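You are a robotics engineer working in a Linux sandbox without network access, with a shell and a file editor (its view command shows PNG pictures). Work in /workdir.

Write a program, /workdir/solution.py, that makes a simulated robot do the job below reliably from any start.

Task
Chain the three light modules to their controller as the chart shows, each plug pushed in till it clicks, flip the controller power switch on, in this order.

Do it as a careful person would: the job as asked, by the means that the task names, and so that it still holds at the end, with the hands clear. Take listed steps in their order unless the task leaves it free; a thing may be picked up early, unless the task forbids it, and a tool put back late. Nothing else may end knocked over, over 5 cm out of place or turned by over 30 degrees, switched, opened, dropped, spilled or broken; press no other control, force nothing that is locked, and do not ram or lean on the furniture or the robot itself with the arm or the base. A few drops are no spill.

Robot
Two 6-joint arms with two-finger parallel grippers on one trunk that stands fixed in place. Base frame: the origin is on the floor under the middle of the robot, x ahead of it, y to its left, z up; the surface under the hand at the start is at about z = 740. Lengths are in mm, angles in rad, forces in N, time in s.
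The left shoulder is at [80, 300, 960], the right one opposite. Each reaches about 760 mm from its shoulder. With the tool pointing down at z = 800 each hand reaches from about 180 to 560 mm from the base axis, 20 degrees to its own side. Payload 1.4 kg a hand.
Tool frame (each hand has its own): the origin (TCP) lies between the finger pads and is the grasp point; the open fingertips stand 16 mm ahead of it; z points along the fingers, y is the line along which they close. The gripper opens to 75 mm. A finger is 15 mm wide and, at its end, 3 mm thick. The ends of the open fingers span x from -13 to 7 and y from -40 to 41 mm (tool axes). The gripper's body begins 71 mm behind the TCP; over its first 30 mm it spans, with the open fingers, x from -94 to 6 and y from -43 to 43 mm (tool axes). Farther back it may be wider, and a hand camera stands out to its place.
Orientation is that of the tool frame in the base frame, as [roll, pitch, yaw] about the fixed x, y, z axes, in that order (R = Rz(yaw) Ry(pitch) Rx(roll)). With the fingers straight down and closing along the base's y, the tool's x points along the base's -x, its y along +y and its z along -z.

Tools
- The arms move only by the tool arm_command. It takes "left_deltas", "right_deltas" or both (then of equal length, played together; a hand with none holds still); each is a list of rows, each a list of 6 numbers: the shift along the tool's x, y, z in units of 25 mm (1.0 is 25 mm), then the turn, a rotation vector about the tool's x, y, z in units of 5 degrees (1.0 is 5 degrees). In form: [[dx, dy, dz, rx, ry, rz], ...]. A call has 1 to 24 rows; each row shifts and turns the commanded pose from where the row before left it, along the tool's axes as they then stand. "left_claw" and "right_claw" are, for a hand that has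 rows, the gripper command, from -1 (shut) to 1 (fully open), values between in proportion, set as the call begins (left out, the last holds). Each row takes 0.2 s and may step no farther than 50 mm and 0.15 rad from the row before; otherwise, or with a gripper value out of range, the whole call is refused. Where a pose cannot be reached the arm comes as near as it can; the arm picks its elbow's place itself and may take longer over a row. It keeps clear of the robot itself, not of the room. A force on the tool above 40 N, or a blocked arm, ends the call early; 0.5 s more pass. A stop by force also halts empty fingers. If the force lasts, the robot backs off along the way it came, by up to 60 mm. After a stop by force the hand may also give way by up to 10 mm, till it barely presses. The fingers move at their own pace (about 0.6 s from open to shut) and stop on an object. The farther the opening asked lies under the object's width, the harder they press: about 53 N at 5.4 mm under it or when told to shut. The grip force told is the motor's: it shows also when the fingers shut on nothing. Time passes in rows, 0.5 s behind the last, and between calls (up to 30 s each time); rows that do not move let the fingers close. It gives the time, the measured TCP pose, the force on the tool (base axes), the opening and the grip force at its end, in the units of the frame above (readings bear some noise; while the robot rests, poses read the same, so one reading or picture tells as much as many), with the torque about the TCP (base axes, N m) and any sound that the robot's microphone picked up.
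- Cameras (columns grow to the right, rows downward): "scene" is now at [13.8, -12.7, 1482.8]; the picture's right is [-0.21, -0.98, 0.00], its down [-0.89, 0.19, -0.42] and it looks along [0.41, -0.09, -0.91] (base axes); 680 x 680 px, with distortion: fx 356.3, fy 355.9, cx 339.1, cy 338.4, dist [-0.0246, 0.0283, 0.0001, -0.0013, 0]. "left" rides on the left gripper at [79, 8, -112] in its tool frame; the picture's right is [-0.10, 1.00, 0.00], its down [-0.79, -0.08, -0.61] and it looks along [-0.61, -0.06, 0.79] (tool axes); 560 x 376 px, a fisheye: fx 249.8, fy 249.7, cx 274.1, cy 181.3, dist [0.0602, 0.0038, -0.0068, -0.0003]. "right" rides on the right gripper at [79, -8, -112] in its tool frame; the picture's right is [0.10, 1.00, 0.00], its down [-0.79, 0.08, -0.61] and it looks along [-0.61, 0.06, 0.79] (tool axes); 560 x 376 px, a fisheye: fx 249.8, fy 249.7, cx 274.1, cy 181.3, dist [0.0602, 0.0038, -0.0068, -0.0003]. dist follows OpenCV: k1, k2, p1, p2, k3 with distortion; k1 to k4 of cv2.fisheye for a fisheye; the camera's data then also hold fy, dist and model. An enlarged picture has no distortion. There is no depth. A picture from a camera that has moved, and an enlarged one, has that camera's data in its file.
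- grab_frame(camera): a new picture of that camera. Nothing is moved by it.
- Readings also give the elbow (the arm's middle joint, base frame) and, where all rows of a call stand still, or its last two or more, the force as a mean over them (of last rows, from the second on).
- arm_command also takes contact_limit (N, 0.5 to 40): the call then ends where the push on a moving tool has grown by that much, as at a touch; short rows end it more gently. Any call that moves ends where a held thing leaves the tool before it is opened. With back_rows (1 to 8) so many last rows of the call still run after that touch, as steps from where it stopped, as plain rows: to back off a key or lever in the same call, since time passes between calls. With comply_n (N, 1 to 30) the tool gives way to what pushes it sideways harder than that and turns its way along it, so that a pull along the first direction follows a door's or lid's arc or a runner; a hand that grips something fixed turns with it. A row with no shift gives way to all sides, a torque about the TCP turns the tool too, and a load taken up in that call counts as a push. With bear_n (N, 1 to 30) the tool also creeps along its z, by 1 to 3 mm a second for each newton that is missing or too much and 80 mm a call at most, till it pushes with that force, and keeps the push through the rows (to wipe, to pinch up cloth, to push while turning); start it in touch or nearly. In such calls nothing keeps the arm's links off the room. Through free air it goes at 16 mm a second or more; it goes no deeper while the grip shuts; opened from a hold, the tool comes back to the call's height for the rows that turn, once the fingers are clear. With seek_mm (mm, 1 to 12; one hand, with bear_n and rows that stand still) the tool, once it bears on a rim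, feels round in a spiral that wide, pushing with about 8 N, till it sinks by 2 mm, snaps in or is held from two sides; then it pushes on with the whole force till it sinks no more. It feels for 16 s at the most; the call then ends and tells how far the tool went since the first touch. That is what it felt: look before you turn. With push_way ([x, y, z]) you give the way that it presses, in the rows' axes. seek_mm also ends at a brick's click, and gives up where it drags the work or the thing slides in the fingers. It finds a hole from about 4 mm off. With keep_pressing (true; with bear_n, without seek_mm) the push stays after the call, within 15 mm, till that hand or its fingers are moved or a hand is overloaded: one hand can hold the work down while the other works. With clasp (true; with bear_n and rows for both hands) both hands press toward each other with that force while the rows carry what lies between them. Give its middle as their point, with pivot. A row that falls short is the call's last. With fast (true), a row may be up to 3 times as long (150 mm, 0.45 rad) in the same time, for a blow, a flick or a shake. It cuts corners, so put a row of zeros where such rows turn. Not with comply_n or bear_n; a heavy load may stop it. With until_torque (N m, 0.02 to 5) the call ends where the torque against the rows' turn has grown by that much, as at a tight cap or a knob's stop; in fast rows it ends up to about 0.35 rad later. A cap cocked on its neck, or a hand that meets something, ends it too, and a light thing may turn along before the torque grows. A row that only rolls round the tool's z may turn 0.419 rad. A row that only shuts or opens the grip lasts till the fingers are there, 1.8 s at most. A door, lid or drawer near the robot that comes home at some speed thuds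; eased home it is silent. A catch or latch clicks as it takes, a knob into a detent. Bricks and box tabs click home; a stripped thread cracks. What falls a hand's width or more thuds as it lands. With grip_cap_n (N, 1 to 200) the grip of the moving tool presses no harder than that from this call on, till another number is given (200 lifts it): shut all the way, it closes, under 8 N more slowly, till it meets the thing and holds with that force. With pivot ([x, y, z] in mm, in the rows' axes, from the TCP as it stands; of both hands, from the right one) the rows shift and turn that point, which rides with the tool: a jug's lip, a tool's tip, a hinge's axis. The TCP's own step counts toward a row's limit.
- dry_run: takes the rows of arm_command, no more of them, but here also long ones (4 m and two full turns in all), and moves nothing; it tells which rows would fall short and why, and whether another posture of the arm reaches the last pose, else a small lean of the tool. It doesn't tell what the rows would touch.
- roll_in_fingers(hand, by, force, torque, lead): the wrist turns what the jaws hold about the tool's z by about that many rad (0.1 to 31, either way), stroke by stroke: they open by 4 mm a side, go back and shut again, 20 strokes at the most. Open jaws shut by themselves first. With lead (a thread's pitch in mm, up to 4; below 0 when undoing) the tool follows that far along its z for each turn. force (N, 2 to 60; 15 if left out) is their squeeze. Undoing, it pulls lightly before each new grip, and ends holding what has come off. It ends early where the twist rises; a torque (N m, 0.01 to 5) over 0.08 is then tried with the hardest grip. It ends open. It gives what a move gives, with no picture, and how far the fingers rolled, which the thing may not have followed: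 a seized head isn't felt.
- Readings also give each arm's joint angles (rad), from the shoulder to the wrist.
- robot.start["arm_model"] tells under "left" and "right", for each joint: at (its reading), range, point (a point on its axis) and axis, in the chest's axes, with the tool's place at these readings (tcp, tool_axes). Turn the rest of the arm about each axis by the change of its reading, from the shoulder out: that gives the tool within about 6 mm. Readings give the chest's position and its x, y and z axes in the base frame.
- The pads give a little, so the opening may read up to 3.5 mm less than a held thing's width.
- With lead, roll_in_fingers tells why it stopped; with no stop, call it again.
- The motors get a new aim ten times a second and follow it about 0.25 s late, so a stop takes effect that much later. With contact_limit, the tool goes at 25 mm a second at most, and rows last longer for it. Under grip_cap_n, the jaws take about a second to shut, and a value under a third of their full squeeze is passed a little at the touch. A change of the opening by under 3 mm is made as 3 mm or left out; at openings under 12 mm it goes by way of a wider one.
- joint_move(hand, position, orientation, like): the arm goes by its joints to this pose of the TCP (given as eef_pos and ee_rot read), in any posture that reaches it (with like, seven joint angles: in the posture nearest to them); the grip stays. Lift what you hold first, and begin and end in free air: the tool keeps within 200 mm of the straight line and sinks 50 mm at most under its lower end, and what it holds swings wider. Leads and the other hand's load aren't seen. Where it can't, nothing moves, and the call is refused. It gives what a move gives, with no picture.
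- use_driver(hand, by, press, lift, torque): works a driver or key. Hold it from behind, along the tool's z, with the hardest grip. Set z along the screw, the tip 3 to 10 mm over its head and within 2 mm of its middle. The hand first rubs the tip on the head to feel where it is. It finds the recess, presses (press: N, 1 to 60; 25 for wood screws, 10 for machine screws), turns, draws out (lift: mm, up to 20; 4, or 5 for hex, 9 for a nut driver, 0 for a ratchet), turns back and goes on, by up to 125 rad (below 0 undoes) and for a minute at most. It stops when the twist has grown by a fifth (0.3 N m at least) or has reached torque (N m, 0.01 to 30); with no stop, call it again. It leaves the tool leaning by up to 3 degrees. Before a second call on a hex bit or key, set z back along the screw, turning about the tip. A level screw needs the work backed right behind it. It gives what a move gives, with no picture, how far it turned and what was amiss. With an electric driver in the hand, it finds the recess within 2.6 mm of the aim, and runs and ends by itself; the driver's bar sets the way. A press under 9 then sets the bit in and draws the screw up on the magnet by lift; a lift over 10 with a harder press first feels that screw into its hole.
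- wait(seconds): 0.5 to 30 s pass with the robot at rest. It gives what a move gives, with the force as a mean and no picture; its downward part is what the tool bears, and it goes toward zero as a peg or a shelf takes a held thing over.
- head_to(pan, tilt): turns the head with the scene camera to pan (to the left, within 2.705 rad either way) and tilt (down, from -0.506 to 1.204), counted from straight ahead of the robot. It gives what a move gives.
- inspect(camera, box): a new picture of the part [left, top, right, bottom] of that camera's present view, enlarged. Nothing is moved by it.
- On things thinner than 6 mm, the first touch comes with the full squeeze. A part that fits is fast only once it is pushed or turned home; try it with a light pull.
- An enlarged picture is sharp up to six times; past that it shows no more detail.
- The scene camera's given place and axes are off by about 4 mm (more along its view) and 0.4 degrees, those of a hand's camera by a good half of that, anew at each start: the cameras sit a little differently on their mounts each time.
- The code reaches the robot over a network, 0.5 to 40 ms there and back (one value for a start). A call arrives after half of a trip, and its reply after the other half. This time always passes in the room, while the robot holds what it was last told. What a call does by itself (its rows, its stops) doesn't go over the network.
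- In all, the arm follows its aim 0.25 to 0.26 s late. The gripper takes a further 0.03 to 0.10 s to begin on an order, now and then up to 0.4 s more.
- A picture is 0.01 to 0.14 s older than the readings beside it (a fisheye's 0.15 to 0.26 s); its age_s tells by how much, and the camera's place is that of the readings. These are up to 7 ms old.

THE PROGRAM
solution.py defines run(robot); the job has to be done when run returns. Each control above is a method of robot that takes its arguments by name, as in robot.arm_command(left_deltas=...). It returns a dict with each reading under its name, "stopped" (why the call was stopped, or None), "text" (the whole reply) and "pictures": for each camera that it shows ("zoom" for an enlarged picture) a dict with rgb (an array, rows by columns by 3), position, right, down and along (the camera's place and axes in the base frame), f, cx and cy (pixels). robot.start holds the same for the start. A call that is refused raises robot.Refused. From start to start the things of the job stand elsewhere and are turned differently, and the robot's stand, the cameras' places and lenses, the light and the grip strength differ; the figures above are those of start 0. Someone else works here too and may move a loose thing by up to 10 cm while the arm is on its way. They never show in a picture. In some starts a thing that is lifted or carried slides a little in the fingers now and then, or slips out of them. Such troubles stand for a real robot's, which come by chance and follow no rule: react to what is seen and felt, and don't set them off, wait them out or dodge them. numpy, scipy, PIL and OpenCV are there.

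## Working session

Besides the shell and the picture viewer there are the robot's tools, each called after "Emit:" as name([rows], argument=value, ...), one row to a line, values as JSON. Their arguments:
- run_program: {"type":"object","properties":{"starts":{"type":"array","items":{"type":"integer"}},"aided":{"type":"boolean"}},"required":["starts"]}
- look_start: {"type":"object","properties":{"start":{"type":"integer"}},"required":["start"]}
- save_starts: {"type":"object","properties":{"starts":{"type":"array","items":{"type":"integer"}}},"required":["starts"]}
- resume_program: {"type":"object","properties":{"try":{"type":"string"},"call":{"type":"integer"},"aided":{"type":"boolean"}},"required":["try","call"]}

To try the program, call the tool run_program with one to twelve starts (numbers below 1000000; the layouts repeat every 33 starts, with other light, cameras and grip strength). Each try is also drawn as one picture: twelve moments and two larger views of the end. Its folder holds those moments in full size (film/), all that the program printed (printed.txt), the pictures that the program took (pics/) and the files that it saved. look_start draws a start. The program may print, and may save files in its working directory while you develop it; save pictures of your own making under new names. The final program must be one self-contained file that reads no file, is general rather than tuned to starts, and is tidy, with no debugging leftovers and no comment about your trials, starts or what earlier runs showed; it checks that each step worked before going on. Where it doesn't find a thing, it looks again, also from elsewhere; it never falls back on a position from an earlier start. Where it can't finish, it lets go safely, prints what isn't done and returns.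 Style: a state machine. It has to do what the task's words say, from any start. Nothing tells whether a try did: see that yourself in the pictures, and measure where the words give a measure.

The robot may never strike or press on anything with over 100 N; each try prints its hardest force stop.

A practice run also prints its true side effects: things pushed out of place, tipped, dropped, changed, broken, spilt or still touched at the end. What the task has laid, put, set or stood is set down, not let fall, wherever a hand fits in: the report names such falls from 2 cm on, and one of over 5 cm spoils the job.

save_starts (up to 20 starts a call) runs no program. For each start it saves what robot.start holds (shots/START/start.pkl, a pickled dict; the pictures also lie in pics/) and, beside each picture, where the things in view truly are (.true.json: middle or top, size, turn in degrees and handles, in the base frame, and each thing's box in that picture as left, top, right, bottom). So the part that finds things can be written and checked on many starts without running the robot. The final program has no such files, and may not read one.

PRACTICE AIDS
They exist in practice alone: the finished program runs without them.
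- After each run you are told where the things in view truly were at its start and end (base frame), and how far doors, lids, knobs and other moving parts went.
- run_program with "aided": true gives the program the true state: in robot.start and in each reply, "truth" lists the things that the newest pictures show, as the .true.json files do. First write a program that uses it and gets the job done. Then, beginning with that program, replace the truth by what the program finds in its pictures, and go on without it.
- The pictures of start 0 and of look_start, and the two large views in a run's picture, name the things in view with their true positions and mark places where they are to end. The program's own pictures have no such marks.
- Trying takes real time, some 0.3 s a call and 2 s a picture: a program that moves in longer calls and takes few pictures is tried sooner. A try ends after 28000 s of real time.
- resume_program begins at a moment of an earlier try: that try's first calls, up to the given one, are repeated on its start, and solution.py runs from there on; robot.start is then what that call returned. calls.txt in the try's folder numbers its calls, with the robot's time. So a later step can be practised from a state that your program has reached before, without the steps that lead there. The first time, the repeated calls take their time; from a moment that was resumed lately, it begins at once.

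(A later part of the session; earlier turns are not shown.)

```bash
cd /workdir && cat src/a_geom.py src/b_parts.py
```

```text
"""Chains three light modules to their controller with three patch leads, then switches the controller on.

The head's camera finds the rail, the chart and the leads. A lead is lifted by the middle of its cord and laid
before its sockets. Each of its plugs is then steered in with the hand's camera and pushed till it clicks.
The class Job at the end is the state machine.

Lengths are in mm, angles in rad (degrees where a name says so), forces in N. Poses are 4 x 4 matrices.
Plug frame: origin in the middle of the body, x toward the tip, z toward the latch.
Rail frame: origin in the mouth of the LINE socket, x into the sockets, z up.
"""
import copy
import enum
import itertools
import math
import re

import cv2
import numpy as np
from scipy import ndimage, sparse
from scipy.sparse.csgraph import dijkstra
from scipy.spatial.distance import cdist
from scipy.spatial.transform import Rotation


# ---------------------------------------------------------------- geometry

def rotation(vector):
    return Rotation.from_rotvec(vector).as_matrix()


def rotvec(matrix):
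    return Rotation.from_matrix(matrix[:3, :3]).as_rotvec()


def frame(axes, origin=(0, 0, 0)):
    pose = np.eye(4)
    pose[:3, :3], pose[:3, 3] = axes, origin
    return pose


def shift(x=0.0, y=0.0, z=0.0):
    return frame(np.eye(3), (x, y, z))


def turn(axis, degrees):
    i, j = {"x": (1, 2), "y": (2, 0), "z": (0, 1)}[axis]
    pose, c, s = np.eye(4), math.cos(math.radians(degrees)), math.sin(math.radians(degrees))
    pose[i, i], pose[i, j], pose[j, i], pose[j, j] = c, -s, s, c
    return pose


def axes_frame(axes, origin):
    """The pose with these x, y and z axes, which may have been rounded."""
    return frame(Rotation.from_matrix(np.transpose(axes)).as_matrix(), origin)


def inverse(pose):
    return frame(pose[:3, :3].T, -pose[:3, :3].T @ pose[:3, 3])


def apply(pose, points):
    return np.asarray(points, float) @ pose[:3, :3].T + pose[:3, 3]


def apply_flat(pose, points):
    return np.asarray(points, float)[..., :2] @ pose[:2, :2].T + pose[:2, 3]


def nudged(pose, twist, centre):
    """The pose turned about the centre by twist[:3] and shifted by twist[3:]."""
    axes = rotation(twist[:3])
    return frame(axes, centre - axes @ centre + twist[3:]) @ pose


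def between(a, b, part):
    return frame(a[:3, :3] @ rotation(part * rotvec(inverse(a) @ b)), a[:3, 3] + part * (b[:3, 3] - a[:3, 3]))


def norm(vectors):
    return np.linalg.norm(vectors, axis=-1)


def unit(vectors):
    return vectors / np.maximum(norm(vectors), 1e-9)[..., None]


def bearing(vector):
    return np.degrees(np.arctan2(vector[1], vector[0]))


def wrap(degrees):
    return (degrees + 180) % 360 - 180


def direction(degrees):
    return np.array([math.cos(math.radians(degrees)), math.sin(math.radians(degrees))])


def gap(points, others):
    return cdist(points, others).min() if len(others) else np.inf


def cuboid(xs, ys, zs):
    """All the points with these coordinates."""
    return np.array(list(itertools.product(xs, ys, zs)), float)


def tool(heading, lean):
    """Tool axes with the fingers down, leaning toward the heading (both in degrees) and closing across it."""
    return turn("z", heading) @ turn("y", 180 - lean)


class Setback(Exception):
    """A step did not work out; the bench has to be looked at anew."""


def require(condition, trouble):
    if not condition:
        raise Setback(trouble)


# ---------------------------------------------------------------- pictures

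class Picture:
    """A camera's picture with the camera's place and lens."""

    def __init__(self, data):
        self.data = data
        self.rgb = data["rgb"]
        self.place = np.array(data["position"], float)
        self.axes = np.array([data["right"], data["down"], data["along"]], float)
        self.focal = np.array([data["f"], data.get("fy", data["f"])], float)
        self.centre = np.array([data["cx"], data["cy"]], float)
        self.size = np.array(self.rgb.shape[1::-1])

    def moved(self, motion):
        right, down, along = self.axes @ motion[:3, :3].T
        return Picture(dict(self.data, position=apply(motion, self.place), right=right, down=down, along=along))

    def project(self, points):
        seen = (np.asarray(points, float) - self.place) @ self.axes.T
        flat, k = seen[..., :2] / np.maximum(seen[..., 2:], 1e-3), self.data.get("dist")
        radius = norm(flat)[..., None] + 1e-9
        if self.data.get("model") == "fisheye":
            angle = np.arctan(radius)
            flat = flat / radius * angle * np.polyval([*k[3::-1], 1], angle ** 2)
        elif k is not None:
            flat = flat * np.polyval([k[1], k[0], 1], radius ** 2)
        return flat * self.focal + self.centre

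    def displaced(self, point, move):
        """The point moved by so many pixels of an enlarged picture, at the same distance from the camera."""
        flat = (self.project(point) + move - self.centre) / self.focal
        return self.place + norm(point - self.place) * unit(np.r_[flat, 1] @ self.axes)

    def scale(self, point):
        """Pixels to a millimetre at a point."""
        return self.focal[0] / norm(point - self.place)

    def holds(self, pixels, margin=0):
        return ((pixels >= margin) & (pixels <= self.size - 1 - margin)).all(-1)

    def share(self, mask, points):
        """The share of the points that fall on the mask."""
        return ndimage.map_coordinates(mask.astype(np.float32), self.project(points).T[::-1], order=0).mean()

    def covered(self, solids):
        """The pixels that convex solids, each given by its points, cover."""
        mask = np.zeros(self.rgb.shape[:2], np.uint8)
        for solid in solids:
            pixels = np.clip(self.project(solid), -2e4, 2e4).round().astype(np.int32)
            cv2.fillConvexPoly(mask, cv2.convexHull(pixels), 1)
        return mask

    def box(self, points):
        """The square part of this view that holds the points."""
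        pixels = self.project(points)
        half = min(np.ptp(pixels, axis=0).max() / 2, self.size.min() / 2 - 1)
        middle = np.clip((pixels.max(0) + pixels.min(0)) / 2, half, self.size - 1 - half)
        return [int(round(v)) for v in np.r_[middle - half, middle + half]]

    def box_round(self, point, half):
        return self.box(point + half * np.array([[1, 0], [-1, 0], [0, 1], [0, -1]]) @ self.axes[:2])


def colour_mask(rgb, colour):
    r, g, b = np.moveaxis(cv2.GaussianBlur(rgb.astype(np.float32), (0, 0), 0.7), -1, 0)
    if colour == "yellow":
        return (np.minimum(r, g) - b > 0.35 * g + 8) & (g > 0.62 * r) & (g < 1.2 * r)
    if colour == "red":
        return r - np.maximum(g, b) > 0.38 * r + 8
    return (b - r > 0.38 * b + 8) & (b > 1.1 * g)


def colour_strength(rgb, colour):
    """An image that is bright where the colour is."""
    weights = {"yellow": (0.5, 0.5, -1), "red": (1, -0.5, -0.5), "blue": (-0.5, -0.5, 1), "grey": (1 / 3,) * 3}
    return cv2.GaussianBlur(rgb.astype(np.float32) @ np.float32(weights[colour]), (0, 0), 0.7)


def blobs(mask, least, most=np.inf):
    """Middles (column, row) of the mask's patches of a fitting area, the largest first."""
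    _, _, stats, middles = cv2.connectedComponentsWithStats(mask.astype(np.uint8))
    areas = stats[1:, cv2.CC_STAT_AREA]
    return [middles[1 + i] for i in np.argsort(-areas) if least <= areas[i] <= most]


def disc(diameter):
    return cv2.getStructuringElement(cv2.MORPH_ELLIPSE, (diameter, diameter))


def rising_edges(image, pixels, normals, reach, floor):
    """The steepest rise of the image along each normal, and whether there is one."""
    step = max(0.25, reach / 24)
    offsets = np.arange(-reach - 1, reach + 1.01, step)
    lines = pixels[:, None] + normals[:, None] * offsets[:, None]
    values = ndimage.map_coordinates(image, [lines[..., 1], lines[..., 0]], order=1, mode="nearest")
    slopes = ndimage.gaussian_filter1d(values, max(0.5, step) / step, axis=1, order=1, mode="nearest") / step
    best = np.clip((slopes * (1 - 0.3 * (offsets / (reach + 1)) ** 2)).argmax(1), 1, len(offsets) - 2)
    before, peak, after = (slopes[np.arange(len(best)), best + i] for i in (-1, 0, 1))
    offset = offsets[best] + step * np.clip((before - after) / 2 / np.minimum(before - 2 * peak + after, -1e-9), -1, 1)
    found = pixels + normals * offset[:, None]
    inside = ((found > 2) & (found < np.array(image.shape[::-1]) - 3)).all(1)
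    return found, (peak > floor) & (abs(offset) < reach) & inside


def fit_edges(views, guess, centre, spread, reaches, twist=None):
    """Fits a model's edges to pictures, seeking them within each of the reaches in turn. Each view is
    (picture, image, edges), where edges(picture, pose) gives model points and the directions in which
    the image rises there. Gives the pose and the share of the points that fit."""
    twist = np.zeros(6) if twist is None else twist
    prior = np.diag(1 / np.repeat(spread, 3) ** 2)
    for reach in reaches:
        pose, matches, total = nudged(guess, twist, centre), [], 0
        for picture, image, edges in views:
            points, normals = edges(picture, pose)
            span = max(2, reach * picture.scale(centre))
            found, ok = rising_edges(image, picture.project(apply(pose, points)), normals, span, 4)
            matches.append((picture, points[ok], found[ok], normals[ok], 0.4 * span))
            total += len(points)
        for _ in range(6):
            pose, matrix, vector, fitting = nudged(guess, twist, centre), prior.copy(), -prior @ twist, 0
            for picture, points, found, normals, scatter in matches:
                world = apply(pose, points)
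                pixels = picture.project(world)
                slope = np.stack([((picture.project(world + e) - pixels) * normals).sum(1) * 100
                                  for e in np.eye(3) / 100], 1)
                jacobian = np.c_[np.cross(world - centre - twist[3:], slope), slope]
                miss = ((found - pixels) * normals).sum(1)
                weight = 1 / (1 + (miss / scatter) ** 2) ** 2 / scatter ** 2
                matrix += jacobian.T @ (jacobian * weight[:, None])
                vector += jacobian.T @ (weight * miss)
                fitting += (abs(miss) < scatter).sum()
            twist = twist + np.linalg.solve(matrix, vector)
    return nudged(guess, twist, centre), fitting / max(total, 1)


# ---------------------------------------------------------------- the plugs

def rounded_box(half, radius):
    arc = np.linspace(0, np.pi / 2, 4)
    octant = [[np.cos(u) * np.cos(v), np.sin(u) * np.cos(v), np.sin(v)] for v in arc[:-1] for u in arc] + [[0, 0, 1]]
    return ((np.array(half) - radius + radius * np.array(octant)) * cuboid(*[(-1, 1)] * 3)[:, None]).reshape(-1, 3)


def cone(*rings):
    angles = np.arange(24) * np.pi / 12
    return np.array([[x, radius * np.cos(a), radius * np.sin(a)] for x, radius in rings for a in angles])


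BODY = rounded_box((14, 8, 7), 1.95)
BOOT = cone((-14, 5.12), (-24.1, 3.13))
LATCH = cuboid((0, 12.9), (-2.85, 2.85), (5, 7.64))
CORD_END = cone((-24.1, 2.5), (-45, 4.5))
TIP = 27.0              # from the middle of the body to the end of the metal tip
HOME_DEPTH = 12.9       # how far the tip is in its socket after the click
CORD_RADIUS = 2.3
COLOURS = ("yellow", "blue", "red")


def hull(pixels):
    return cv2.convexHull(pixels.astype(np.float32), returnPoints=False).ravel()


def sides(polygon):
    """The sides of a convex polygon and their outward normals."""
    side = np.roll(polygon, -1, 0) - polygon
    normals = unit(side[:, ::-1] * [1, -1])
    return side, normals * np.sign(((polygon - polygon.mean(0)) * normals).sum(1))[:, None]


class Shape:
    """A thing of one colour made of convex solids, the largest first. Hiding solids only cover its outline,
    and plain(points) tells which points of it can be trusted."""

    def __init__(self, solids, hiding=(), plain=None):
        self.solids, self.hiding, self.plain = list(solids), list(hiding), plain

    def outline(self, picture, pose):
        """Points on the outline, with inward normals."""
        parts = []
        for solid in self.solids + self.hiding:
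            pixels = picture.project(apply(pose, solid))
            order = hull(pixels)
            parts.append((solid[order], pixels[order], *sides(pixels[order])))
        points, normals = [], []
        for k, (solid, polygon, side, outward) in enumerate(parts[:len(self.solids)]):
            length = np.r_[0, np.cumsum(norm(side))]
            along = np.arange(1.5, length[-1], 3)
            i = np.searchsorted(length, along) - 1
            part = ((along - length[i]) / norm(side)[i])[:, None]
            pixels, spots = polygon[i] + part * side[i], solid[i] * (1 - part) + np.roll(solid, -1, 0)[i] * part
            keep = self.plain(spots) if self.plain else np.ones(len(i), bool)
            for _, other, _, other_outward in parts[:k] + parts[k + 1:]:
                keep &= ((pixels[:, None] - other) * other_outward).sum(2).max(1) > 1
            points.append(spots[keep])
            normals.append(-outward[i][keep])
        return np.vstack(points), np.vstack(normals)

    def centred(self, picture, colour, guess, reach):
        """The guess shifted across the view, by up to reach, onto the best fitting coloured patch."""
        pixels = picture.project(apply(guess, self.solids[0]))
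        corner = np.floor(pixels.min(0) - 0.12 * np.ptp(pixels, axis=0))
        template = np.full(np.ceil(1.24 * np.ptp(pixels, axis=0)).astype(int)[::-1] + 1, -0.5, np.float32)
        cv2.fillConvexPoly(template, np.round(pixels[hull(pixels)] - corner).astype(np.int32), 1)
        middle, pad = guess[:3, 3], max(template.shape)
        mask = np.pad(colour_mask(picture.rgb, colour).astype(np.float32), pad)
        score = cv2.matchTemplate(mask, template, cv2.TM_CCORR)
        moves = np.moveaxis(np.indices(score.shape)[::-1], 0, -1) - pad - corner
        way = norm(moves) / (reach * picture.scale(middle))
        score = np.where(way > 1, -1, score * (1 - 0.2 * way))
        return frame(guess[:3, :3], picture.displaced(middle, moves[np.unravel_index(score.argmax(), score.shape)]))

    def fit(self, picture, colour, guess, reach, spread=(0.1, 10), turns=()):
        """The thing's pose and the share of its outline that fits. A guess that fits badly is also tried turned."""
        view, fits = (picture, colour_strength(picture.rgb, colour), self.outline), []
        for turned in [guess] + [guess @ other for other in turns]:
            start = self.centred(picture, colour, turned, reach)
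            fits.append(fit_edges([view], start, start[:3, 3], spread, (1.8, 1.2, 0.7, 0.4, 0.25, 0.25)))
            if fits[-1][1] > 0.85:
                break
        return max(fits, key=lambda fit: fit[1])


def clear_of_pads(points):
    x, y, z = points.T
    return (abs(y) < 6.3) | ((x < -11.5) & (z < -3))


PLUG = Shape([BODY, BOOT, LATCH], [CORD_END])
HELD_PLUG = Shape([BODY, BOOT, LATCH], [CORD_END], clear_of_pads)
ROLLS = (0, 180, 90, -90)       # in degrees: the ways in which a plug can lie
SKEWS = [turn("z", yaw) @ turn("y", pitch) @ turn("x", roll)        # in which a kinked cord may hold it
         for yaw, pitch, roll in sorted(cuboid(range(-45, 46, 15), range(-15, 46, 15), (0, -38, 38)), key=norm)[1:]]
ROCKER = Shape([rounded_box((17, 10, 2.5), 1.9)])


def find_plug(picture, colour, guess, reach):
    """The pose that a lying plug would have latch up, its roll from there, and the share of its outline that fits."""
    found, _ = PLUG.fit(picture, colour, guess, reach, turns=SKEWS)
    fits = {roll: max((PLUG.fit(picture, colour, pose @ turn("x", roll), reach) for pose in (guess, found)),
                      key=lambda fit: fit[1]) for roll in ROLLS}
    roll = max(ROLLS, key=lambda roll: fits[roll][1] + (0.02 if roll == 0 else 0))
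    find_plug.shares = ' '.join('%.2f' % fits[r][1] for r in ROLLS)  #DBG
    return fits[roll][0] @ turn("x", -roll), roll, fits[roll][1]


# ---------------------------------------------------------------- the rail

LINKS = ((0, -115), (-205, -315), (-405, -515))     # y of the sockets LINE - A IN, A OUT - B IN, B OUT - C IN
LAST_SOCKET = -605
LABELS = (-160, -360, -560)                         # y of the yellow labels A, B and C
LABEL_Z = 5.9
BENCH_Z = -36.0                                     # the bench's top
BENCH_EDGE = -226.0                                 # x of its front edge
BENCH_HEIGHT = 740.0                                # above the floor
LAMP = np.array([0, -55.5, -1])                     # the controller's lamp, from the rocker
SWITCH = shift(49, 60, 43.2) @ turn("y", 7)         # the rocker when it is off

# Rectangles on the faces as (right, left, bottom, top), from the middle of their socket or label.
MOUTH, SURROUND, LABEL = (-6.5, 6.5, -4.5, 4.5), (-10.6, 10.6, -8.7, 8.7), (-13.07, 13.07, -9.25, 21.05)
WORD_LINE = ((13.2, 15, 17.5, 26.8), (4.8, 6.6, 17.5, 26.8), (1.2, 2.8, 17.5, 26.8), (-5.1, -3.5, 17.5, 26.8),
             (-9, -7.2, 17.5, 26.8))
WORD_IN = ((4.5, 7, 17.8, 28.5), (0.5, 2.8, 17.8, 28.5), (-6.35, -4.2, 17.8, 28.5))
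WORD_OUT = ((1.2, 3.6, 20, 28.1), (-5.3, -2.9, 20, 28.1), (-2.4, 0.7, 17.9, 19.85), (-11.7, -9.3, 17.9, 28.1))


def rail_model():
    """Points on the edges of the sockets, labels and letters, and the direction in which it gets brighter there."""
    outs, ins = [y for y, _ in LINKS[1:]] + [LAST_SOCKET], [y for _, y in LINKS]
    dark = [(y, MOUTH) for y in [0] + ins + outs] + [(0, stroke) for stroke in WORD_LINE]
    light = [*itertools.product(ins, WORD_IN + (SURROUND,)), *itertools.product(outs, WORD_OUT + (SURROUND,)),
             *itertools.product(LABELS, [LABEL])]
    rows = []
    for outward, rectangles in ((1, dark), (-1, light)):
        for y, (right, left, bottom, top) in rectangles:
            ys, zs = (np.linspace(a + 0.6, b - 0.6, int((b - a) / 1.7) + 2) for a, b in ((right, left), (bottom, top)))
            rows += [[0, y + edge, z, 0, side * outward, 0] for edge, side in ((right, -1), (left, 1)) for z in zs]
            rows += [[0, y + a, edge, 0, 0, side * outward] for edge, side in ((bottom, -1), (top, 1)) for a in ys]
    return np.hsplit(np.array(rows, float), 2)


RAIL_POINTS, RAIL_RISES = rail_model()


def rail_view(picture, hiding):
    """A picture of the rail, made ready for fit_edges. The hiding solids stand before the rail."""
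    hidden = cv2.dilate(picture.covered(hiding), disc(7))

    def edges(_, pose):
        pixels = picture.project(apply(pose, RAIL_POINTS))
        seen = picture.holds(pixels, 4)
        seen[seen] = hidden[tuple(pixels[seen].round().astype(int).T[::-1])] == 0
        points, rises, pixels = RAIL_POINTS[seen], RAIL_RISES[seen], pixels[seen]
        along = picture.project(apply(pose, points + np.cross(rises, [0.5, 0, 0]))) - pixels
        across = picture.project(apply(pose, points + rises / 2)) - pixels
        normals = unit(along[:, ::-1] * [1, -1])
        return points, normals * np.sign((across * normals).sum(1))[:, None]

    return picture, colour_strength(picture.rgb, "grey"), edges


def search_rail(view, guess, centre, reach):
    """Twists about the centre, by up to reach across the view, that lay the rail on the picture; the best first."""
    picture, grey, edges = view
    span = int(reach * picture.scale(centre))
    slopes = np.stack([np.pad(cv2.Sobel(cv2.GaussianBlur(grey, (0, 0), 2), -1, *order) / 8, span + 1)
                       for order in ((1, 0), (0, 1))], -1)
    sight, trials = unit(centre - picture.place), []
    for roll, farther in itertools.product(np.radians(np.arange(-6, 6.1, 1.5)), (-12, -6, 0, 6, 12)):
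        twist = np.r_[sight * roll, sight * farther]
        pose = nudged(guess, twist, centre)
        points, normals = edges(picture, pose)
        score = np.zeros((span + 1, span + 1))
        for (u, v), normal in zip(picture.project(apply(pose, points[::2])).round().astype(int) + 1, normals[::2]):
            score += np.clip(slopes[v:v + 2 * span + 1:2, u:u + 2 * span + 1:2] @ normal, -4, 4)
        move = 2 * np.array(np.unravel_index(score.argmax(), score.shape))[::-1] - span
        twist[3:] = picture.displaced(centre + twist[3:], move) - centre
        trials.append((score.max(), twist))
    return [twist for _, twist in sorted(trials, key=lambda trial: -trial[0])]


def fit_rail(pictures, guess, centre, spread, reach=0, hiding=()):
    """The rail's pose and the share of its edges that fit. Where the guess fits badly, it is sought within reach."""
    views, reaches = [rail_view(picture, hiding) for picture in pictures], (3, 2, 1.5, 1, 0.6, 0.4, 0.3)
    best = fit_edges(views, guess, centre, spread, reaches)
    for _ in range(4 if reach else 0):
        if best[1] > 0.72:
            break
        twists = [None] + search_rail(views[0], guess, centre, reach)[:4]
        fits = [fit_edges(views, guess, centre, spread, reaches, twist) for twist in twists]
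        best = max([best] + fits, key=lambda fit: fit[1])
        guess, centre = best[0], apply(best[0] @ inverse(guess), centre)
    return best


# ---------------------------------------------------------------- the bench from above

class TopView:
    """Pictures drawn onto the xy plane of a frame, one pixel a millimetre: rows run along x, columns along y."""

    def __init__(self, pictures, plane, xs, ys):
        self.corner = np.array([xs[0], ys[0]], float)
        places = np.stack(np.meshgrid(np.arange(*xs), np.arange(*ys), [0], indexing="ij"), -1)[:, :, 0]
        self.rgb = np.zeros(places.shape, np.uint8)
        for picture in pictures:
            pixels = picture.project(apply(plane, places)).astype(np.float32)
            seen = picture.holds(pixels)
            self.rgb[seen] = cv2.remap(picture.rgb, pixels, None, cv2.INTER_LINEAR)[seen]

    def blobs(self, mask, least, most=np.inf):
        return [middle[::-1] + self.corner for middle in blobs(mask, least, most)]

    def sample(self, image, points):
        cells = np.moveaxis(np.asarray(points)[..., :2] - self.corner, -1, 0)
        return ndimage.map_coordinates(image.astype(np.float32), cells, order=1, mode="nearest")


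def find_rail(pictures):
    """The rail's pose from its three labels, or None."""
    height = BENCH_HEIGHT - BENCH_Z
    view = TopView(pictures, shift(z=height + LABEL_Z), (300, 750), (-750, 550))
    yellow = cv2.morphologyEx(colour_mask(view.rgb, "yellow").astype(np.uint8), cv2.MORPH_CLOSE, disc(11))
    labels, trials = view.blobs(cv2.morphologyEx(yellow, cv2.MORPH_OPEN, disc(9)), 200, 1100), []
    for a, b, c in itertools.permutations(labels, 3):
        heading = bearing(a - c) - 90
        if abs(norm(a - c) - (LABELS[0] - LABELS[2])) < 20 and norm(a + c - 2 * b) < 16 and abs(heading) < 30:
            middle = np.r_[(a + b + c) / 3, height]
            guess = shift(*middle) @ turn("z", heading) @ shift(y=-LABELS[1])
            trials.append(fit_rail(pictures, guess, middle, (0.002, 2)))
    rail, share = max(trials, key=lambda trial: trial[1], default=(None, 0))
    return rail if share > 0.35 else None


def grid(cost):
    """The graph that joins each cell of an image of costs to its neighbours."""
    index = np.arange(cost.size).reshape(cost.shape)
    pairs = [(index[:-1], index[1:], 1), (index[:, :-1], index[:, 1:], 1),
             (index[:-1, :-1], index[1:, 1:], 2 ** 0.5), (index[:-1, 1:], index[1:, :-1], 2 ** 0.5)]
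    a, b, length = (np.concatenate(part, axis=None) for part in zip(*(np.broadcast_arrays(*pair) for pair in pairs)))
    return sparse.csr_matrix((length * (cost.flat[a] + cost.flat[b]) / 2, (a, b)), (cost.size, cost.size))


class Lead:
    """A lead as a top view shows it. Its plugs on the bench are (x, y, heading in degrees), from left to right."""

    def __init__(self, view, colour):
        self.view, self.colour = view, colour
        patches, _ = ndimage.label(colour_mask(view.rgb, colour), np.ones((3, 3)))
        self.mask = (patches > 0) & (np.bincount(patches.ravel())[patches] > 40)
        self.points = np.argwhere(self.mask)[::5] + view.corner
        bodies = cv2.morphologyEx(self.mask.astype(np.uint8), cv2.MORPH_OPEN, disc(11))
        middles = [middle for middle in view.blobs(bodies, 150) if BENCH_EDGE < middle[0] < -15][:2]
        self.plugs = [np.r_[middle, self.heading(middle)] for middle in sorted(middles, key=lambda middle: -middle[1])]

    def heading(self, middle):
        """A plug points away from the side on which its cord leaves."""
        angles = np.radians(np.arange(0, 360, 2))
        rays = middle - np.c_[np.cos(angles), np.sin(angles)][:, None] * np.arange(10, 36)[:, None]
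        cover = ndimage.gaussian_filter1d(self.view.sample(self.mask, rays).mean(1), 2, mode="wrap")
        return wrap(np.degrees(angles[cover.argmax()]))

    def route(self, cost, starts, end=None):
        """The cheapest way from one of the starts to the end, or else to the cord's farthest point on the bench."""
        points, cells = np.argwhere(self.mask) + self.view.corner, np.flatnonzero(self.mask)
        firsts = [cells[norm(points - start[:2]).argmin()] for start in starts]
        far, previous, _ = dijkstra(grid(cost), directed=False, indices=firsts, return_predecessors=True, min_only=True)
        if end is None:
            merit = np.where((points[:, 0] > BENCH_EDGE) & (far[cells] < 900), far[cells], 0)
        else:
            merit = -norm(points - end[:2])
        path = [cells[merit.argmax()]]
        while path[-1] not in firsts:
            path.append(previous[path[-1]])
        return np.c_[np.unravel_index(path[::-1], cost.shape)] + self.view.corner

    def cord(self, start, end=None):
        """The cord's line, a point each millimetre, to the end or as far as it lies on the bench. It bridges short
        gaps, and where the two halves cross it goes out along one side of their loop and back along the other."""
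        cost = 1 + 60 * (1 - cv2.GaussianBlur(self.mask.astype(np.float32), (0, 0), 1.5)) ** 4
        way = self.route(cost, [start], end)
        if end is not None and len(way) < 190:
            out = self.route(cost, [start, end])
            cv2.circle(cost, (out[-12:][0] - self.view.corner)[::-1].astype(int).tolist(), 6, 1000, -1)
            other = max(start, end, key=lambda plug: norm(plug[:2] - out[0]))
            way = np.vstack([out, self.route(cost, out[-1:], other)])
        line = ndimage.gaussian_filter1d(way, 3, axis=0, mode="nearest")
        along = np.r_[0, np.cumsum(norm(np.diff(line, axis=0)))]
        return np.stack([np.interp(np.arange(along[-1] + 1), along, line[:, i]) for i in range(2)], 1)

    def shows(self, points):
        return self.view.sample(self.mask, points) > 0.5


def read_chart(picture):
    """The leads' colours from the controller outward, as the thin arcs on the white chart show them, or None."""
    paleness = cv2.medianBlur(picture.rgb.min(2), 31)
    strengths = [colour_strength(picture.rgb, colour) for colour in COLOURS]
    thin = np.array([cv2.morphologyEx(strength, cv2.MORPH_TOPHAT, disc(11)) for strength in strengths])
    drawn = (paleness > 0.75 * paleness.max()) & (thin.max(0) > 35)
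    arcs = [blobs(drawn & (thin.argmax(0) == i), 120) for i in range(len(COLOURS))]
    if not all(arcs):
        return None
    order = np.argsort([found[0][0] for found in arcs])
    a, b, c = (arcs[i][0] for i in order)
    return [COLOURS[i] for i in order] if norm(a + c - 2 * b) < 0.2 * norm(c - a) else None


def sits_in(pictures, colour, socket):
    """Whether a plug of that colour stands out of a socket."""
    body = apply(socket, cuboid(np.arange(-26, -10, 2), (-4, 0, 4), [5]))
    return any(picture.share(colour_mask(picture.rgb, colour), body) > 0.6 for picture in pictures)


def lamp_is_lit(picture):
    """Whether the lamp's green shows on the pale housing, and not as the dark disc that it is when off."""
    rim = len(picture.rgb) // 7
    red, green, _ = np.moveaxis(cv2.GaussianBlur(picture.rgb.astype(np.float32), (0, 0), 2)[rim:-rim, rim:-rim], -1, 0)
    dark = cv2.morphologyEx((green < 0.7 * np.median(green)).astype(np.uint8), cv2.MORPH_OPEN, disc(31))
    return (green - red > np.median(green - red) + 15).mean() > 0.01 and dark.mean() < 0.03


def find_cord(picture, colour, line, plane, reach):
    """The shift in the plane, by up to reach, that lays the line best on the cord, and the share that then lies on it.
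    The dark fingers may hide up to half of it."""
    low, high = np.floor(line.min(0)) - reach - 5, np.ceil(line.max(0)) + reach + 5
    view = TopView([picture], plane, *zip(low, high))
    mask, brightness = colour_mask(view.rgb, colour), view.rgb.max(2)
    hidden = (brightness < 0.5 * np.percentile(brightness, 80)) & ~mask
    moves = cuboid(*[np.arange(-reach, reach + 1)] * 2, [0])[:, :2]
    likelihood = cv2.GaussianBlur(mask.astype(np.float32), (0, 0), 2) + 0.25 * hidden
    score = view.sample(likelihood, line + moves[:, None]).mean(1)
    move = moves[(score * (1 - 0.15 * (norm(moves) / reach) ** 2)).argmax()]
    return move, view.sample(mask, line + move).mean() / max(0.5, 1 - view.sample(hidden, line + move).mean())
```

```bash
cd /workdir && cat src/c_arm.py
```

```text
# ---------------------------------------------------------------- the arms

STIFFNESS = np.array([80, 80, 80, 10, 10, 10]) * 1000.0     # of the joints, N mm / rad
FLEX = np.array([1.1, 1.1, 1.1, 1, 1, 1])                   # the long links bend as well
PARK = np.array([-1.1, 0.2, 1.85, 1.1, 1.57, 0.0])          # joint angles that leave the bench in plain view
ARCH = np.array([0, -0.3, 0, 0, 0, 0])                      # raises the arm in the middle of a swing
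JOINT_MARGIN = 0.08
ELBOW_LEAST = 0.52
FULL_OPENING = 75.0
MOST_ROWS = 24
FINGER = ((-6, 3.5, 16), (-30, 10, -9), (-73, 32, -42))     # sections of a finger: front edge, thickness, z


class Kinematics:
    """An arm's geometry, from the model that the robot gives."""

    def __init__(self, model, chest):
        self.used = [i for i, axis in enumerate(model["axis"]) if np.any(axis)]
        self.rest = np.array(model["at"], float)[self.used]
        self.points = apply(chest, np.array(model["point"])[self.used])
        self.axes = unit(np.array(model["axis"], float)[self.used]) @ chest[:3, :3].T
        self.low, self.high = np.array(model["range"], float)[self.used].T
        self.low[2] = ELBOW_LEAST
        self.tool = chest @ axes_frame(model["tool_axes"], model["tcp"])
        wrist = self.points[5] + self.axes[5] * ((self.points[4] - self.points[5]) @ self.axes[5])
        self.wrist = apply(inverse(self.tool), wrist)
        self.shoulder = self.points[1] - self.points[0]
        self.links = norm(np.diff([*self.points[1:4], wrist], axis=0))
        self.rest_angles = self.angles(self.tool)
        self.senses = np.sign(self.angles(self.forward(self.rest + 0.1)[0]) - self.rest_angles)

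    def forward(self, joints):
        """The tool's pose and its Jacobian (shift, then turn)."""
        pose, axes, points = np.eye(4), [], []
        for point, axis, turned in zip(self.points, self.axes, rotation(self.axes * (joints - self.rest)[:, None])):
            axes.append(pose[:3, :3] @ axis)
            points.append(apply(pose, point))
            pose = pose @ frame(turned, point - turned @ point)
        pose = pose @ self.tool
        return pose, np.c_[np.cross(axes, pose[:3, 3] - points), axes].T

    def inverse(self, goal, joints):
        """The joint angles for a pose, sought from the given ones, or None."""
        for _ in range(30):
            pose, jacobian = self.forward(joints)
            miss = np.r_[goal[:3, 3] - pose[:3, 3], rotvec(goal[:3, :3] @ pose[:3, :3].T)]
            if norm(miss[:3]) < 1e-2 and norm(miss[3:]) < 1e-4:
                return joints
            step = np.linalg.lstsq(jacobian, miss, rcond=None)[0]
            joints = joints + step * min(1, 0.5 / abs(step).max())
        return None

    def angles(self, goal):
        """The arm's angles for a pose in closed form, with the elbow up, each from a zero of its own."""
        upper, fore, hand = self.links
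        x, y, z = goal[:3, :3] @ self.wrist + goal[:3, 3] - self.points[0]
        base = math.atan2(y, x)
        c, s = math.cos(base), math.sin(base)
        axes = np.array([[c, s, 0], [-s, c, 0], [0, 0, 1]]) @ goal[:3, :3]
        pitch = math.atan2(axes[0, 2], axes[2, 2]) % (2 * math.pi)
        out = math.hypot(x, y) - self.shoulder[0] - hand * math.sin(pitch)
        up = z - self.shoulder[2] - hand * math.cos(pitch)
        elbow = math.acos(max(-1, min(1, (out ** 2 + up ** 2 - upper ** 2 - fore ** 2) / (2 * upper * fore))))
        lift = math.atan2(out, up) - math.atan2(fore * math.sin(elbow), upper + fore * math.cos(elbow))
        yaw, roll = math.asin(axes[1, 2]), math.atan2(axes[1, 0], axes[1, 1])
        return np.array([base, lift, elbow, pitch - lift - elbow, yaw, roll])

    def posture(self, goal):
        return self.rest + self.senses * (self.angles(goal) - self.rest_angles)

    def within(self, joints, margin):
        return ((joints > self.low + margin) & (joints < self.high - margin)).all()

    def reaches(self, poses):
        """Whether the joints keep clear of their limits at all the poses."""
        return all(self.within(self.posture(pose), JOINT_MARGIN) for pose in poses)


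class Hand:
    """An arm with its gripper and camera. The aim is the pose last commanded, which the soft joints trail."""

    def __init__(self, robot, side):
        self.robot, self.side, self.reply = robot, side, robot.start
        chest = axes_frame(robot.start["chest axes"], robot.start["chest position"])
        self.arm = Kinematics(robot.start["arm_model"][side], chest)
        self.aim, self.lag = self.pose, np.eye(4)
        self.camera = Picture(robot.start["pictures"][side]).moved(inverse(self.pose))
        self.parked = False
        self.clicks = 0

    def reading(self, name):
        return self.reply[f"{self.side}_{name}"]

    @property
    def pose(self):
        return frame(Rotation.from_euler("xyz", self.reading("ee_rot")).as_matrix(), self.reading("eef_pos"))

    @property
    def joints(self):
        return np.array(self.reading("joint angles"), float)[self.arm.used]

    def fingers(self):
        """The fingers as convex solids in the tool frame."""
        half = self.reading("opening") / 2
        sections = [cuboid((front, 6.5), (half - 0.3, half + thick), [z]) for front, thick, z in FINGER]
        finger = [np.vstack(pair) for pair in zip(sections, sections[1:])]
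        return finger + [solid * [1, -1, 1] for solid in finger]

    def follow(self, poses, opening=None):
        """Sends the aim through the poses, one a row. Gives False if the arm was stopped or fell short."""
        self.parked = False
        claw = {} if opening is None else {f"{self.side}_claw": 2 * opening / FULL_OPENING - 1}
        for first in range(0, len(poses), MOST_ROWS):
            rows = []
            for pose in poses[first:first + MOST_ROWS]:
                step, self.aim = inverse(self.aim) @ pose, pose
                rows.append(np.r_[step[:3, 3] / 25, np.degrees(rotvec(step)) / 5].tolist())
            self.reply = self.robot.arm_command(**{f"{self.side}_deltas": rows}, **claw)
            self.clicks += bool(re.search("heard.*(snap|click)", self.reply["text"]))
            if self.reply["stopped"] or "out of reach" in self.reply["text"]:
                self.aim = self.pose
                return False
        return True

    @staticmethod
    def rows(path, step, least=1):
        """Poses along path(0..1), no farther apart than the step and a row's largest turn."""
        count = least
        while True:
            poses = [path(part) for part in np.linspace(0, 1, count + 1)]
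            steps = [inverse(a) @ b for a, b in zip(poses, poses[1:])]
            excess = max(max(norm(s[:3, 3]) / step, norm(rotvec(s)) / 0.14) for s in steps)
            if excess <= 1:
                return poses[1:]
            count = int(np.ceil(count * excess))

    def through(self, goals, step):
        """The aim, and rows that lead on from it straight from goal to goal."""
        poses = [self.aim]
        for goal in goals:
            start = poses[-1]
            poses += self.rows(lambda part: between(start, goal, part), step)
        return poses

    def line(self, *goals, step=30):
        poses = self.through(goals, step)
        return self.follow(poses[1:] + poses[-1:])

    def glide(self, *goals, step):
        """Goes from goal to goal without setting a hanging lead swinging: each row is the mean of four, which last
        as long as one swing does."""
        poses = self.through(goals, step)
        for first in range(0, len(poses) - 1, MOST_ROWS - 3):
            part = poses[first:first + MOST_ROWS - 2]
            part = part[:1] * 2 + part + part[-1:] * 3
            for span in (1, 2):
                part = [between(a, b, 0.5) for a, b in zip(part, part[span:])]
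            if not self.follow(part):
                return False
        return True

    def swing(self, joints, step=45, opening=None):
        """Goes by the joints to a posture, in an arch over the rail."""
        self.lag = np.eye(4)
        start = self.arm.inverse(self.aim, self.joints)
        start = self.joints if start is None else start

        def path(part):
            eased = (1 - np.cos(np.pi * part)) / 2
            return self.arm.forward(start + (joints - start) * eased + ARCH * np.sin(np.pi * part))[0]

        return self.follow(self.rows(path, step), opening)

    def approach(self, goal, way, run=20):
        """Comes to a pose along a way. Friction leaves the joints behind by about as much at each such
        approach, so the aim is set off by what the last one lacked."""
        aim = goal @ self.lag
        arrived = self.line(*[shift(*-back * way) @ aim for back in np.linspace(run, 0, 5)], step=12)
        self.lag = inverse(self.pose) @ self.aim
        return arrived

    def touch_down(self, goal):
        """Goes down to a pose, and on until the bench holds the fingertips up."""
        self.line(shift(z=20) @ goal @ self.lag, step=8)
        for depth in (12, 20, 28):
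            self.line(shift(z=-depth) @ goal @ self.lag, step=8)
            if self.pose[2, 3] > goal[2, 3] - depth + 4:
                return

    def set_opening(self, opening):
        self.follow([self.aim] * 3, opening)

    def press(self, pose, point, way, force):
        """From a pose, presses at a point along a way, with a force that rises and falls again. The soft joints
        are led ahead by what that force bends them, so that the tool keeps its attitude."""
        offset = self.pose @ inverse(self.arm.forward(self.joints)[0])
        joints = self.arm.inverse(inverse(offset) @ pose, self.joints)
        require(joints is not None, "the arm cannot press there")
        wrench = force * np.r_[way, np.cross(point - pose[:3, 3], way)]
        bend = self.arm.forward(joints)[1].T @ wrench * FLEX / STIFFNESS
        bend *= next((part for part in np.arange(1, 0, -0.05) if self.arm.within(joints + part * bend, 0)), 0)
        arrive = self.rows(lambda part: between(self.aim, pose, part), 45)
        rise = self.rows(lambda part: offset @ self.arm.forward(joints + part * bend)[0], 45, least=5)
        self.follow(arrive + rise + rise[-1:] * 3 + rise[-2::-1] + [pose])

    def look(self, point, half):
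        """An enlarged picture from the hand's camera that shows so much on each side of a point."""
        return self.inspect(self.camera.moved(self.pose).box_round(point, half))

    def look_at(self, points):
        return self.inspect(self.camera.moved(self.pose).box(points))

    def inspect(self, box):
        return Picture(self.robot.inspect(camera=self.side, box=box)["pictures"]["zoom"])
```

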